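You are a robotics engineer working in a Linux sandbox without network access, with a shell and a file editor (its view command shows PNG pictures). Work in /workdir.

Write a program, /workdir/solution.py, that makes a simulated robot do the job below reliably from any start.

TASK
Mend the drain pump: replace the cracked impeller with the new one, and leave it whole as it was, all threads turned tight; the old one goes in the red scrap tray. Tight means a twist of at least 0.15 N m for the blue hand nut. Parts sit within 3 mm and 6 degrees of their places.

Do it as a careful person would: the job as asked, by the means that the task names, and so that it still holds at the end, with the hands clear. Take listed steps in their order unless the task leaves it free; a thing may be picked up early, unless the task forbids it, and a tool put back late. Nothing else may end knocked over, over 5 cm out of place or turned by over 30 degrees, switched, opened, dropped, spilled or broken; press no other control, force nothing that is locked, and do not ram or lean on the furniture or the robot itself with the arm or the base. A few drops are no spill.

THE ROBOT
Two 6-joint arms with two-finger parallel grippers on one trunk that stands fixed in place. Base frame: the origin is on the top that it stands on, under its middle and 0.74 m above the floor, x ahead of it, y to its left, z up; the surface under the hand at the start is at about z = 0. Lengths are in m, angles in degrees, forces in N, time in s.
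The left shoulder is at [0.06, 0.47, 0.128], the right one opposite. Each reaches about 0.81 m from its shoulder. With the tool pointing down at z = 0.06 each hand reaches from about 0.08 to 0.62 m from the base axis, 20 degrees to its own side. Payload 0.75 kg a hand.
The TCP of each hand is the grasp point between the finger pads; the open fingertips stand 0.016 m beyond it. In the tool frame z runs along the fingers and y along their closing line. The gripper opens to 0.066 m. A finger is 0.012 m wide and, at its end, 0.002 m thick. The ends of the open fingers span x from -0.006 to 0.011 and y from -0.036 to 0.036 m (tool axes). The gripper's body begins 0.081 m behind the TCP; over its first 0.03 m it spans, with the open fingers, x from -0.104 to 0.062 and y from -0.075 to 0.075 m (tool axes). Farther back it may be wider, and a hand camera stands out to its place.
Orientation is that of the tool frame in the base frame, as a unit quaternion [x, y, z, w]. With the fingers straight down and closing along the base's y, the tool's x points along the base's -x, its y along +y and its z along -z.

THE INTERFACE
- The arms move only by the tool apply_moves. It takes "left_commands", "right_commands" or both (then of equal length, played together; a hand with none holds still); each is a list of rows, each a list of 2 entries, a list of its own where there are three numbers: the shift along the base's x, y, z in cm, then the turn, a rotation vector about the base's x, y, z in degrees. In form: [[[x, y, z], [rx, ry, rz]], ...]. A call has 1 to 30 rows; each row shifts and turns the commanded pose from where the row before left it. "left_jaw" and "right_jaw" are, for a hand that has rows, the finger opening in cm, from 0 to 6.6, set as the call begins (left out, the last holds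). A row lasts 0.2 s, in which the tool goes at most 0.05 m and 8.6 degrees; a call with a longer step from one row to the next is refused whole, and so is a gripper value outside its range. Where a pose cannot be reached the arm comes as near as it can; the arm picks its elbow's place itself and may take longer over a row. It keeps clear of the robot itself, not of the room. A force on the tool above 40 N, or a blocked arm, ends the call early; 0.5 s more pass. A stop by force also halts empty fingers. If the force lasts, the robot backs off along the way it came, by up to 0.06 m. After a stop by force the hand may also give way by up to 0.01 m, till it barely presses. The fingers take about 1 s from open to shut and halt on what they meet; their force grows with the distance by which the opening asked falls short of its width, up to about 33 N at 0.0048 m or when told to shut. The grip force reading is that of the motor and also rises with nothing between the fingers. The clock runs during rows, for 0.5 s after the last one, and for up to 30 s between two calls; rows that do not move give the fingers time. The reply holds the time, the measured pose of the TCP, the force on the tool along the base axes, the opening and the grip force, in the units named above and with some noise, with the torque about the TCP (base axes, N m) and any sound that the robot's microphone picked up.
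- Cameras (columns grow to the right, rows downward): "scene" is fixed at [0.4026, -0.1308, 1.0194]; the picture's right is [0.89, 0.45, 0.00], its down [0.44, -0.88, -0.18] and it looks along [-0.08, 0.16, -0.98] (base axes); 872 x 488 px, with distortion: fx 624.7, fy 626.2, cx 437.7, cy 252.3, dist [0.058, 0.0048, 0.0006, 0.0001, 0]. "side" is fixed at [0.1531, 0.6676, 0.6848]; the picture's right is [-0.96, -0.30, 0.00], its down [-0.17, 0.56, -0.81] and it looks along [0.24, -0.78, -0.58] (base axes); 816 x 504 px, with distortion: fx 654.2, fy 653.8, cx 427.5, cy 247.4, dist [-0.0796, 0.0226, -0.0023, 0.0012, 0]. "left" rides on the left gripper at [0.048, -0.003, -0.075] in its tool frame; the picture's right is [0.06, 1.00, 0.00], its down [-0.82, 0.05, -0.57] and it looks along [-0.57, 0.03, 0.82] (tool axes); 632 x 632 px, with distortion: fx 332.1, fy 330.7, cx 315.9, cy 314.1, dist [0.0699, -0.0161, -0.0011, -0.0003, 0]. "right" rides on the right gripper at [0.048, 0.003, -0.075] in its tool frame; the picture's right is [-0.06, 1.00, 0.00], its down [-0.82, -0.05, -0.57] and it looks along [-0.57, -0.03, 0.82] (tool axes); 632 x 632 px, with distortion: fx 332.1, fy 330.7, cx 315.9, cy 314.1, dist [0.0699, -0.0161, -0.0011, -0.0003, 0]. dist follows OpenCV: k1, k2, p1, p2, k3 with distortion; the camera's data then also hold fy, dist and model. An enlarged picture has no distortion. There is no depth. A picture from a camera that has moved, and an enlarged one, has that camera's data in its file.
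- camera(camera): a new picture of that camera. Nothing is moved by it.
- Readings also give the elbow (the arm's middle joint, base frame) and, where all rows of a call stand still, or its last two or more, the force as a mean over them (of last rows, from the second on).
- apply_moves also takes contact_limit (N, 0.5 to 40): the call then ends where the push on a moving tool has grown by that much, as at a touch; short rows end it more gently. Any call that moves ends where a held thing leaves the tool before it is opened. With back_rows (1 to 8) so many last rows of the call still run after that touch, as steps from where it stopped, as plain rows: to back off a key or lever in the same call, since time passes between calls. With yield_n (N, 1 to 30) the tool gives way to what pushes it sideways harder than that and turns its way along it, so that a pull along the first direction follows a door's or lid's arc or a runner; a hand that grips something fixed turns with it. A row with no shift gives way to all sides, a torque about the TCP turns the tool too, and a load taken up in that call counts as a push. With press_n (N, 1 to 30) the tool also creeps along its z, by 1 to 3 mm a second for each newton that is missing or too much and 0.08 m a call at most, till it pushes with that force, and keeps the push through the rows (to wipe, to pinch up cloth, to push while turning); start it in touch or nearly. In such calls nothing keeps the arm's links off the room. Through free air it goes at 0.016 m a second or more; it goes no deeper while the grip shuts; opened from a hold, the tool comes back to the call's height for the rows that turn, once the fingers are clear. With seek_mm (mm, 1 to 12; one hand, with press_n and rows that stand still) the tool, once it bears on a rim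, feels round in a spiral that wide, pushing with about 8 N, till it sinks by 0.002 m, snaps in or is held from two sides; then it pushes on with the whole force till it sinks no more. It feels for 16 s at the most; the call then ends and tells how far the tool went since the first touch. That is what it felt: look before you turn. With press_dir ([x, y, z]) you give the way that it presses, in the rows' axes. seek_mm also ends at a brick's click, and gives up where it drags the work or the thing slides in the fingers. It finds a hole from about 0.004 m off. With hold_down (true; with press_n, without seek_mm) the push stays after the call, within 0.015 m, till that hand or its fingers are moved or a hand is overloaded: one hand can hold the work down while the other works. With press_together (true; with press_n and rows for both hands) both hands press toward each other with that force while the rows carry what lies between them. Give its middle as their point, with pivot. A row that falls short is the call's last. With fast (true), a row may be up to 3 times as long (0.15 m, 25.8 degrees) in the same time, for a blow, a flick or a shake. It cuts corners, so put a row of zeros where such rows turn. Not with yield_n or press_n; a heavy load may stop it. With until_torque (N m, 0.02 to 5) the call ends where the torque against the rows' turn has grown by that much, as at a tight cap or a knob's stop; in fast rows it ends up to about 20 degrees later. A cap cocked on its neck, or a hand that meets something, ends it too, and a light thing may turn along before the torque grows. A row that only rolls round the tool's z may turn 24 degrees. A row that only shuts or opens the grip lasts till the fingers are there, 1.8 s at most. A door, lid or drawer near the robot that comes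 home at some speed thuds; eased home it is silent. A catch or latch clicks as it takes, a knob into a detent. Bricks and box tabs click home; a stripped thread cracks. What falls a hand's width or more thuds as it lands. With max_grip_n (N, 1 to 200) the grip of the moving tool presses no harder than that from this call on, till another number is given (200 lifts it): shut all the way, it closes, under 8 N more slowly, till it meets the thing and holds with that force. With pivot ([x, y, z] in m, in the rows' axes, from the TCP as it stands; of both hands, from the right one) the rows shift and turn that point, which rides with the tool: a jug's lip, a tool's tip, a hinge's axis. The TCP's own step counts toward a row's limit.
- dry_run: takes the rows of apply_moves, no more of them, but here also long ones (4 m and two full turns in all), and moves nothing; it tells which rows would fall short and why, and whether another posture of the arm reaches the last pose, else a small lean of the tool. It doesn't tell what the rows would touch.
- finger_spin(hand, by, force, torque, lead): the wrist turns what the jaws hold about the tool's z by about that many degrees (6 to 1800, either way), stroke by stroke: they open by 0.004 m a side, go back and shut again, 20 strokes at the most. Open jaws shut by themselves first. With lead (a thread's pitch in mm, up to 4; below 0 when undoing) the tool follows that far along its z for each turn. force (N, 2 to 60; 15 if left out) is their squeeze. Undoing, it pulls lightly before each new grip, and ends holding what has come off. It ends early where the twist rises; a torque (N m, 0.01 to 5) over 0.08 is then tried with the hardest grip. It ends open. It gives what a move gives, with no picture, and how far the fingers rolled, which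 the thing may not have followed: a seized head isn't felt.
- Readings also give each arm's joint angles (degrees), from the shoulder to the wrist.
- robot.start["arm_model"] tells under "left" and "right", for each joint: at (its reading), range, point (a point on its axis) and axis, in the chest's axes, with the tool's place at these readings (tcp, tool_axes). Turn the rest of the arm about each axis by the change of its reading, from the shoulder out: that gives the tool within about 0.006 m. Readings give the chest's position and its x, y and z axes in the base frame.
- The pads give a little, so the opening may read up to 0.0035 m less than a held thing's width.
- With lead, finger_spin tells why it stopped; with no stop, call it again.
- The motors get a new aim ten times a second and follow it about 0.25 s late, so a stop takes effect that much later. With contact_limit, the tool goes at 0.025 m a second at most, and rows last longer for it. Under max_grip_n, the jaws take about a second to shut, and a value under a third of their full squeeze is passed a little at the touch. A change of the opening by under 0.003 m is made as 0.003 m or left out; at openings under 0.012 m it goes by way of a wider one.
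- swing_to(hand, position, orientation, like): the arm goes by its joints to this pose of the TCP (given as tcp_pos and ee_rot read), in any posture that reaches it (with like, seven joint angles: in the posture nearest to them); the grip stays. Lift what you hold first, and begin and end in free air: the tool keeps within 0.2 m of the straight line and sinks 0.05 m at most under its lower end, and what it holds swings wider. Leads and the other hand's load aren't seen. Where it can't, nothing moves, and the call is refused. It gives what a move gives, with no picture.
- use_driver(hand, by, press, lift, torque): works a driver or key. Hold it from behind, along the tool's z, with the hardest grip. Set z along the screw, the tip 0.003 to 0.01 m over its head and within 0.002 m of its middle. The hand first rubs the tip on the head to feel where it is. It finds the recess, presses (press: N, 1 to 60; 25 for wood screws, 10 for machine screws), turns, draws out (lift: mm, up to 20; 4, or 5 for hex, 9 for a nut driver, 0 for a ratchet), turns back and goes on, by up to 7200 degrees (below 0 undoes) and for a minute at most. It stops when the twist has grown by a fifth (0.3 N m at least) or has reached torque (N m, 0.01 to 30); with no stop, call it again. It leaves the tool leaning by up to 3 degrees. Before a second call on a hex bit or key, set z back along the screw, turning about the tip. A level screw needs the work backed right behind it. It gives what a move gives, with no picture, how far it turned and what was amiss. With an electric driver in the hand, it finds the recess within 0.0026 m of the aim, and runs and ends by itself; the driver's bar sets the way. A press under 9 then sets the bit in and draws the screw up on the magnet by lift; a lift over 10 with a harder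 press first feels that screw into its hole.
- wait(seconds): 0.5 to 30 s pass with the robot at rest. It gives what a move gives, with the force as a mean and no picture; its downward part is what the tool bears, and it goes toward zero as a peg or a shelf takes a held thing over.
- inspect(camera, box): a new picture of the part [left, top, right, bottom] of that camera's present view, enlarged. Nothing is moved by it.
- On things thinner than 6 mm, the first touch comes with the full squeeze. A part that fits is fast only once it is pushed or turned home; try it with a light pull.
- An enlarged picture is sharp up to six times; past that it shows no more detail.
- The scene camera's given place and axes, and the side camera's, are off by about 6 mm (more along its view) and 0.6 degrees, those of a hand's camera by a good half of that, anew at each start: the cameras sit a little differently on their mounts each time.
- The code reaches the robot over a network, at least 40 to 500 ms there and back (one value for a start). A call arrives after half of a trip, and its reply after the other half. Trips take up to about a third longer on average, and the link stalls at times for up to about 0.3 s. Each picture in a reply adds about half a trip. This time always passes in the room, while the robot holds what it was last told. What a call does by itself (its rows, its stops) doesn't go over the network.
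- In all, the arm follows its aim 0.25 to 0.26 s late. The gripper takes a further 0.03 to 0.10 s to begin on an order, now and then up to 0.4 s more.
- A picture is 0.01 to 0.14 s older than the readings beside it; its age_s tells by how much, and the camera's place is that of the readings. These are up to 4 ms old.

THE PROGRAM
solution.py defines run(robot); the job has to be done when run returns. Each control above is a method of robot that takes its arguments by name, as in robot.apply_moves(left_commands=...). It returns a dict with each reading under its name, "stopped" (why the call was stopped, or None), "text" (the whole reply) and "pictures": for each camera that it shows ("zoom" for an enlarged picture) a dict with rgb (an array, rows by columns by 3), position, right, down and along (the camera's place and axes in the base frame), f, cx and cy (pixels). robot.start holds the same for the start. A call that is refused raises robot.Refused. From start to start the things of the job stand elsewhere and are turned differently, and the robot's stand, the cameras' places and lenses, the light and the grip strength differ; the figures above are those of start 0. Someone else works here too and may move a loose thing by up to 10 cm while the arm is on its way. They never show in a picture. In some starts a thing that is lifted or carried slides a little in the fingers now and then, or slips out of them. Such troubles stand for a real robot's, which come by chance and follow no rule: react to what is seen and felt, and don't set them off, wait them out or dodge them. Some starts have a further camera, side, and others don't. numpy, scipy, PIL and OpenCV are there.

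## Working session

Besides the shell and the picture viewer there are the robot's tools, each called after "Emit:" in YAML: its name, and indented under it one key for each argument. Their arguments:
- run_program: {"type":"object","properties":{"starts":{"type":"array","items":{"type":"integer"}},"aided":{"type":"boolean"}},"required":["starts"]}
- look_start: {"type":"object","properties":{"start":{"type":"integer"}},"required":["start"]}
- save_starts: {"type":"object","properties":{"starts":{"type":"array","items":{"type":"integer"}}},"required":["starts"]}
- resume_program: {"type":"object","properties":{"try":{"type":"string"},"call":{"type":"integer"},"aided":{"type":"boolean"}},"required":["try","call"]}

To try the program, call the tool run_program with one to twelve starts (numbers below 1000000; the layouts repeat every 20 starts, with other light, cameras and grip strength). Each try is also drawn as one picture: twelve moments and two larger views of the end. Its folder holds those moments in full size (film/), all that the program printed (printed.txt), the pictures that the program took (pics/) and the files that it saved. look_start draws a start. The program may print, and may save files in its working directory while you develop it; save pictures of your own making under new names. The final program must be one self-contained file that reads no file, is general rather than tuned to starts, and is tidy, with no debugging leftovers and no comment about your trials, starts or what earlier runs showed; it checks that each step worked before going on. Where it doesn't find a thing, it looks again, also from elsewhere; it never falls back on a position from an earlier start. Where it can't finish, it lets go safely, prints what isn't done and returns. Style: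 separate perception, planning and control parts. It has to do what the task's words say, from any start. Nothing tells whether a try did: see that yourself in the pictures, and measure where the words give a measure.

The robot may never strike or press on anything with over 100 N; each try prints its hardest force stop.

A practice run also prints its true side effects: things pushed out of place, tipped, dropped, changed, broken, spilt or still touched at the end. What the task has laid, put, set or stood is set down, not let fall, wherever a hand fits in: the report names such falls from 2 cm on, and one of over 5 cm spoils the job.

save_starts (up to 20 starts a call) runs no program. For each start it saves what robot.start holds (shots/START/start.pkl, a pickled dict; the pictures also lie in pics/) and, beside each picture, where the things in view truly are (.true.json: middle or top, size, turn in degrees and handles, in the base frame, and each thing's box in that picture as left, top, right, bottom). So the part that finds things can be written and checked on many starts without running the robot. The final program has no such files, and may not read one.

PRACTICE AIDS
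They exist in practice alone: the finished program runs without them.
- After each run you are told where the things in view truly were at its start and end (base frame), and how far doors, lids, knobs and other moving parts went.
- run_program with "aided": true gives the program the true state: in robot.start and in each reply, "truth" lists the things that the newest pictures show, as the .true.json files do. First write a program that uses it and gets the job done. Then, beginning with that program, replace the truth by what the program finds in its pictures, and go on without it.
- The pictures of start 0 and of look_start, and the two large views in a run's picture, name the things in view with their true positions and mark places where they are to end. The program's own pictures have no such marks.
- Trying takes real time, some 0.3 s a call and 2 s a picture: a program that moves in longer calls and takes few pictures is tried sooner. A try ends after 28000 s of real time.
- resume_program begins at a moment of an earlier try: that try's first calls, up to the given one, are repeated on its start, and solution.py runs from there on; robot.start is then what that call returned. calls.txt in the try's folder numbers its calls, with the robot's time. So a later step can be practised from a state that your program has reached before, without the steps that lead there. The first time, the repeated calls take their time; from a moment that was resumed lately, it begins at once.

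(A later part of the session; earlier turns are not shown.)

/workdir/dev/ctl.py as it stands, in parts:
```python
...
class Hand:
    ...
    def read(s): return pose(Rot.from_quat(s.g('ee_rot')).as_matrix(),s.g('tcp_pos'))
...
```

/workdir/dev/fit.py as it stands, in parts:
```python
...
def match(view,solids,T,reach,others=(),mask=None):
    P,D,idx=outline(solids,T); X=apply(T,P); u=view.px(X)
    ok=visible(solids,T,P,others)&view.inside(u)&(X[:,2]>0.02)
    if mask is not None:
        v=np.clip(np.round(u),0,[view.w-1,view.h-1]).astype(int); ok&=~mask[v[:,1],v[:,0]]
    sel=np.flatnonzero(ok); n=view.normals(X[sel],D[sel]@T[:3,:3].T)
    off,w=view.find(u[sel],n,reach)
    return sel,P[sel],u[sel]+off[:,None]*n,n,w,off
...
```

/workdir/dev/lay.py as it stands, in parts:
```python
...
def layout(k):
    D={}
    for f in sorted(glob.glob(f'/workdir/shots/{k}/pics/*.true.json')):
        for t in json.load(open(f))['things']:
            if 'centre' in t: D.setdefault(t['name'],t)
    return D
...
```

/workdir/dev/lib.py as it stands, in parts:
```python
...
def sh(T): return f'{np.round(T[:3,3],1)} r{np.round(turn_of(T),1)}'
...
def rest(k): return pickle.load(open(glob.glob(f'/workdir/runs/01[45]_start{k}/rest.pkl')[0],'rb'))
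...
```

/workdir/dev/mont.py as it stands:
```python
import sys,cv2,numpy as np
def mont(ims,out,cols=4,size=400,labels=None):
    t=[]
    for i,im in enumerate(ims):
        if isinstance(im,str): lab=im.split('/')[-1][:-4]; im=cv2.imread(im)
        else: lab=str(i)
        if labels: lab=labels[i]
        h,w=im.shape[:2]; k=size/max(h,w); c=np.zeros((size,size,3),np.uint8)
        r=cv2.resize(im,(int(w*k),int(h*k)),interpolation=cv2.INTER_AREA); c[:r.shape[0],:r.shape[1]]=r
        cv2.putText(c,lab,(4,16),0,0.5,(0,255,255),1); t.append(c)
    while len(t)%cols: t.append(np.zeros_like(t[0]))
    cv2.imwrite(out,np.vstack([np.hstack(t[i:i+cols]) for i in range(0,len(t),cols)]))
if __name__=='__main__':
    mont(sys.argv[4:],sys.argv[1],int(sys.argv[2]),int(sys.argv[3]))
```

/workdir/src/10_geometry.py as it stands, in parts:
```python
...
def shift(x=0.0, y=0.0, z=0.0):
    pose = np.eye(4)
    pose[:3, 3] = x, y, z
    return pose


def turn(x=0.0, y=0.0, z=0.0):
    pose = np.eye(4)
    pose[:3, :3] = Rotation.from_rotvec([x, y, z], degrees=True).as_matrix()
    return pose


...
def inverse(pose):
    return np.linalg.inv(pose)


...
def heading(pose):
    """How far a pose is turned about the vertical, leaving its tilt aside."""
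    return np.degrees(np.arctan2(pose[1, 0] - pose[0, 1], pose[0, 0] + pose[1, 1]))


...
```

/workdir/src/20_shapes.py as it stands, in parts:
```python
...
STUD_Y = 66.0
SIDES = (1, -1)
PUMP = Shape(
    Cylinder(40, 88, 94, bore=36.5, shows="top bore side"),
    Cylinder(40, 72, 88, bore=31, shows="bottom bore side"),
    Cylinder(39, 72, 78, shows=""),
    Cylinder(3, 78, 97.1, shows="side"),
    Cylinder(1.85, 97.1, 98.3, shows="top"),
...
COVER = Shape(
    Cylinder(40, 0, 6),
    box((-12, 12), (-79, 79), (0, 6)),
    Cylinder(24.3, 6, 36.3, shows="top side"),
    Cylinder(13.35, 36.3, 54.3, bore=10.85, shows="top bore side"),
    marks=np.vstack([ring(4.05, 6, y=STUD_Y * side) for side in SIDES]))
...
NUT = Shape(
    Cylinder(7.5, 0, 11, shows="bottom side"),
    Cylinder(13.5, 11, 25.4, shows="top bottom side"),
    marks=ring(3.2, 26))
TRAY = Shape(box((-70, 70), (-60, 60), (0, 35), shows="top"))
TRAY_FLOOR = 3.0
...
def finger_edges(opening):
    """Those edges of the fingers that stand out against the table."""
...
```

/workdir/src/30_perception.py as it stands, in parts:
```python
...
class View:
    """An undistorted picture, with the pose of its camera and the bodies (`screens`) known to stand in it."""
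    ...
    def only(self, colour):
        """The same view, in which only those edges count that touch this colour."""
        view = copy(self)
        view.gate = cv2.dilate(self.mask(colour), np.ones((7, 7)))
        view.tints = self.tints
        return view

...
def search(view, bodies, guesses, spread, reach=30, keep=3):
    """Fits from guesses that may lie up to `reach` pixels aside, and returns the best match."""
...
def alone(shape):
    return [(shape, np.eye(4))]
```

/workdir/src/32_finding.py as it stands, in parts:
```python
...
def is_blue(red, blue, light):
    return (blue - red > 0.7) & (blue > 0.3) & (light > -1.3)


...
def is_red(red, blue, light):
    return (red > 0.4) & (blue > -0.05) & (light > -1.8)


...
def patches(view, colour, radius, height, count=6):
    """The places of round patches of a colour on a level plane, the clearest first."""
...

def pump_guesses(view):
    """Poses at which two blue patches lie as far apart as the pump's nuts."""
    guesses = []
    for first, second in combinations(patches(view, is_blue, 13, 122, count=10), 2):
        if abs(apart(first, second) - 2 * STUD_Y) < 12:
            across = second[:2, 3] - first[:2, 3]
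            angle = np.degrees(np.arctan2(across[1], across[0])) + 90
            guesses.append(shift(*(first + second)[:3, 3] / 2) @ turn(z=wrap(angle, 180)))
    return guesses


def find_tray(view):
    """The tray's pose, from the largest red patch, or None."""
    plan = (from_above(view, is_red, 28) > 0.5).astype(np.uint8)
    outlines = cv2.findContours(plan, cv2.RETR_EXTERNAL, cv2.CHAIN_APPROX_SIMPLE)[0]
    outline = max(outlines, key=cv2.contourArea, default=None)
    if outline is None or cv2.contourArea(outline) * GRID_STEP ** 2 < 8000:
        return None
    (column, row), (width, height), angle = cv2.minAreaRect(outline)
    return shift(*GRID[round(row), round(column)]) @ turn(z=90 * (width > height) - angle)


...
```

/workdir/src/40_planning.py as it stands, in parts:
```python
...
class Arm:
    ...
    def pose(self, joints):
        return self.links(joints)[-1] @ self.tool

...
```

View /workdir/v/m.png

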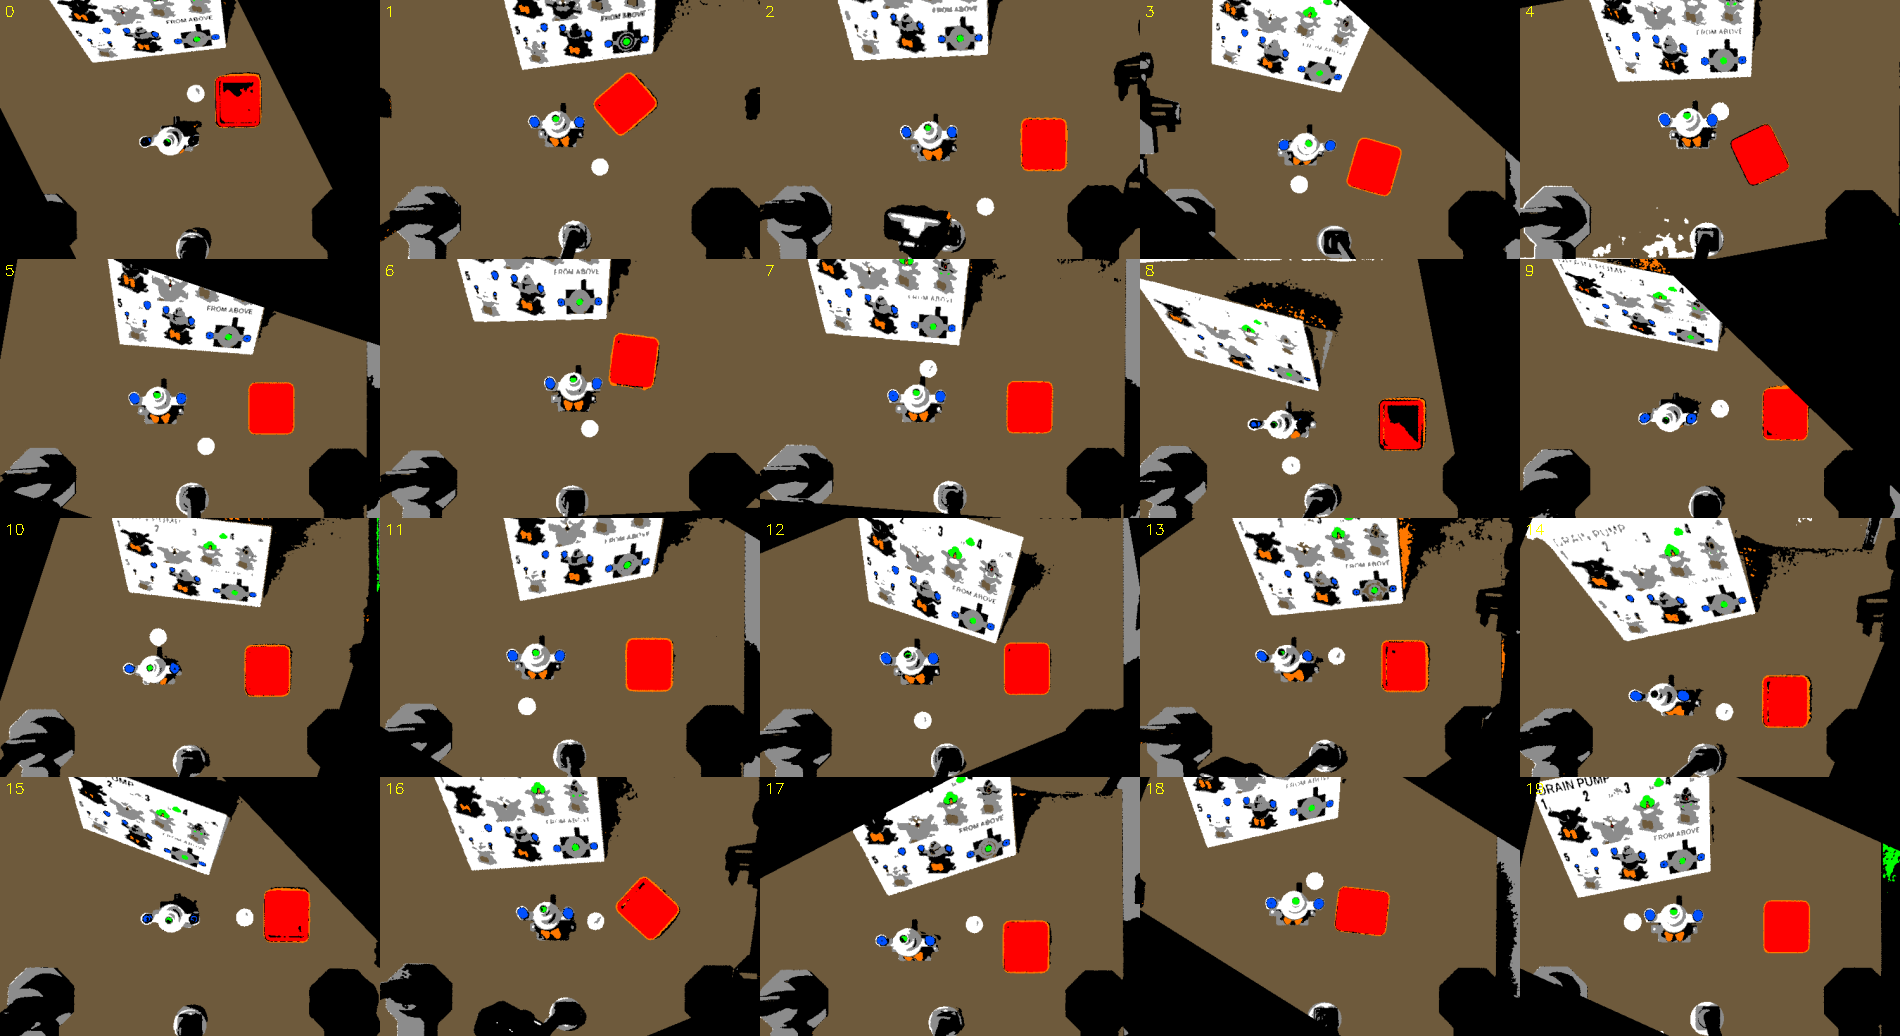

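```bash
cd /workdir; python3 - <<'E'
p='src/32_finding.py'; s=open(p).read()
a=s.index('def pump_guesses'); b=s.index('def find_tray')
s=s[:a]+'''def find_pump(view):
    """Matches for the closed pump at grey patches as large as its cover, the best first."""
    matches = []
    for place in patches(view, is_grey, 38, 108, count=4):
        guesses = [place @ turn(z=angle) for angle in range(0, 360, 10)]
        matches.append(search(view, CLOSED_PUMP, guesses, (10, 10, 3, 0.3, 0.3, 6), reach=12, keep=5))
    return sorted(matches, key=lambda match: -match.quality)


'''+s[b:]
s=s.replace("(red > 0.4) & (blue > -0.05)","(red > 0.25) & (blue > 0)").replace("(blue - red > 0.7) & (blue > 0.3)","(blue - red > 0.5) & (blue > 0.25)")
open(p,'w').write(s)
p='src/20_shapes.py'; s=open(p).read()
s=s.replace('''TRAY = Shape''','''IMPELLER_SEAT, SIEVE_SEAT, COVER_SEAT = shift(z=78), shift(z=88), shift(z=94)
NUT_SEATS = [shift(y=STUD_Y * side, z=100) for side in SIDES]
CLOSED_PUMP = [(PUMP, np.eye(4)), (COVER, COVER_SEAT), *[(NUT, seat) for seat in NUT_SEATS]]
TRAY = Shape''')
open(p,'w').write(s)
E
cd dev; cat > t21.py <<'E'
from lib import *; from lay import layout; import time
out=[]
for k in range(20):
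    v=View(rest(k)['scene']); L=layout(k); P=np.array(L['pump cover']['centre'][:2])*1e3
    t=time.time(); ms=find_pump(v)
    print(k,round(time.time()-t,1),[(round(m.quality,2),*(m.pose[:2,3]-P).round().tolist(),round(heading(m.pose))) for m in ms], find_tray(v)[:2,3]-np.array(L['red scrap tray']['centre'][:2])*1e3)
    r=[]
    for s in ('left','right'):
        D=rest(k); v=View(D[s]); tool=v.camera@inverse(D[s+'_eye'])
        m=search(v.only(lambda r,b,l:l>-1),alone(finger_edges(D[s+'_w'])),[shift(*v.camera[:3,2]*d)@tool for d in (-8,-4,0,4,8)],(5,5,5,.6,.6,.6),reach=40,keep=5)
        if m.quality<0.985: print('    eye',s,round(m.quality,2),sh(inverse(tool)@m.pose))
E
python3 t21.py
```

```text
0 2.1 [(0.91, -8.0, -9.0, 0), (0.47, 264.0, 132.0, 176), (0.44, 418.0, 290.0, -38), (0.44, 372.0, -118.0, 81)] [ -5. -10.]
    eye right 0.98 [-0.7 -1.8  2.8] r[0.  0.4 0. ]
1 2.2 [(0.93, 3.0, -22.0, 0), (0.5, 398.0, -274.0, -101), (0.34, -213.0, 381.0, -160), (0.33, -377.0, 373.0, 113)] [  3. -21.]
2 2.1 [(0.94, 6.0, -2.0, 0), (0.52, 453.0, -130.0, -100), (0.48, -243.0, 43.0, -9), (0.31, -337.0, 385.0, -81)] [ 8. -4.]
3 1.8 [(0.94, -4.0, -8.0, 180), (0.29, -308.0, -618.0, 1), (0.17, 20.0, 470.0, -130), (0.15, -73.0, -618.0, 54)] [-6. -8.]
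4 2.1 [(0.92, -1.0, 1.0, -1), (0.34, -238.0, 419.0, 4), (0.26, -322.0, 409.0, -31), (0.24, -378.0, 400.0, -69)] [-1.  0.]
5 2.0 [(0.95, -3.0, -9.0, 0), (0.49, 227.0, -261.0, -140), (0.24, -197.0, 336.0, 42), (0.11, 113.0, -642.0, 60)] [ -2. -10.]
6 2.1 [(0.95, -14.0, -13.0, 179), (0.46, 395.0, 296.0, 148), (0.3, -251.0, 458.0, 3), (0.23, -311.0, 467.0, -1)] [-17. -12.]
    eye right 0.97 [-2.4 -0.1  0.2] r[-0.2 -0.7 -0.3]
7 1.9 [(0.92, 2.0, -3.0, 0), (0.46, 417.0, -114.0, 81), (0.26, -165.0, 356.0, -167), (0.24, -247.0, 375.0, -150)] [ 0. -4.]
8 2.1 [(0.88, 5.0, 12.0, 0), (0.53, 368.0, 357.0, 141), (0.35, -112.0, 337.0, -138), (0.31, -256.0, 332.0, 88)] [ 6. 12.]
9 1.8 [(0.91, -6.0, 6.0, -1), (0.46, 273.0, -99.0, -82), (0.27, -157.0, 374.0, -172), (0.26, -278.0, -635.0, -19)] [-8.  4.]
10 2.0 [(0.9, -8.0, -5.0, 0), (0.32, -174.0, 365.0, 29), (0.32, -326.0, 343.0, -108), (0.25, 436.0, -707.0, 115)] [-8. -4.]
11 2.0 [(0.94, 7.0, 0.0, 0), (0.52, 447.0, 61.0, 108), (0.31, -194.0, 356.0, -2), (0.21, -305.0, -625.0, 57)] [ 8. -2.]
12 2.0 [(0.95, -10.0, 2.0, 0), (0.29, -205.0, 369.0, 18), (0.27, -284.0, 354.0, -31), (0.13, 52.0, -641.0, 79)] [-8.  0.]
13 2.0 [(0.94, -1.0, 3.0, 0), (0.5, 390.0, 115.0, 159), (0.39, -201.0, 365.0, -170), (0.31, -330.0, 325.0, -87)] [0. 4.]
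14 2.0 [(0.91, -7.0, -1.0, 0), (0.34, -143.0, 342.0, -125), (0.31, -241.0, 336.0, 129), (0.3, 502.0, 290.0, 159)] [-8.  0.]
15 2.1 [(0.9, -6.0, -6.0, -1), (0.42, 285.0, 210.0, -67), (0.38, -365.0, 391.0, 73), (0.21, -374.0, -619.0, -62)] [ -8. -10.]
16 2.1 [(0.94, 1.0, 1.0, 0), (0.31, -329.0, 381.0, -88), (0.27, -27.0, -144.0, -164), (0.27, 459.0, 528.0, 167)] [1. 3.]
    eye right 0.98 [ 3.7  0.9 -3.1] r[-0.6 -0.  -0.1]
17 2.2 [(0.89, -13.0, 6.0, -1), (0.32, -126.0, 356.0, 24), (0.31, -237.0, 352.0, -29), (0.26, 498.0, -636.0, -118)] [-14.   2.]
18 2.0 [(0.95, -1.0, 17.0, -1), (0.39, 398.0, -88.0, -151), (0.16, -217.0, -623.0, -22), (0.1, 111.0, -598.0, 60)] [-2. 17.]
19 2.1 [(0.91, -6.0, 10.0, 180), (0.39, -289.0, -78.0, 111), (0.3, 174.0, 303.0, 129), (0.26, 437.0, 351.0, 178)] [-4.  6.]
```

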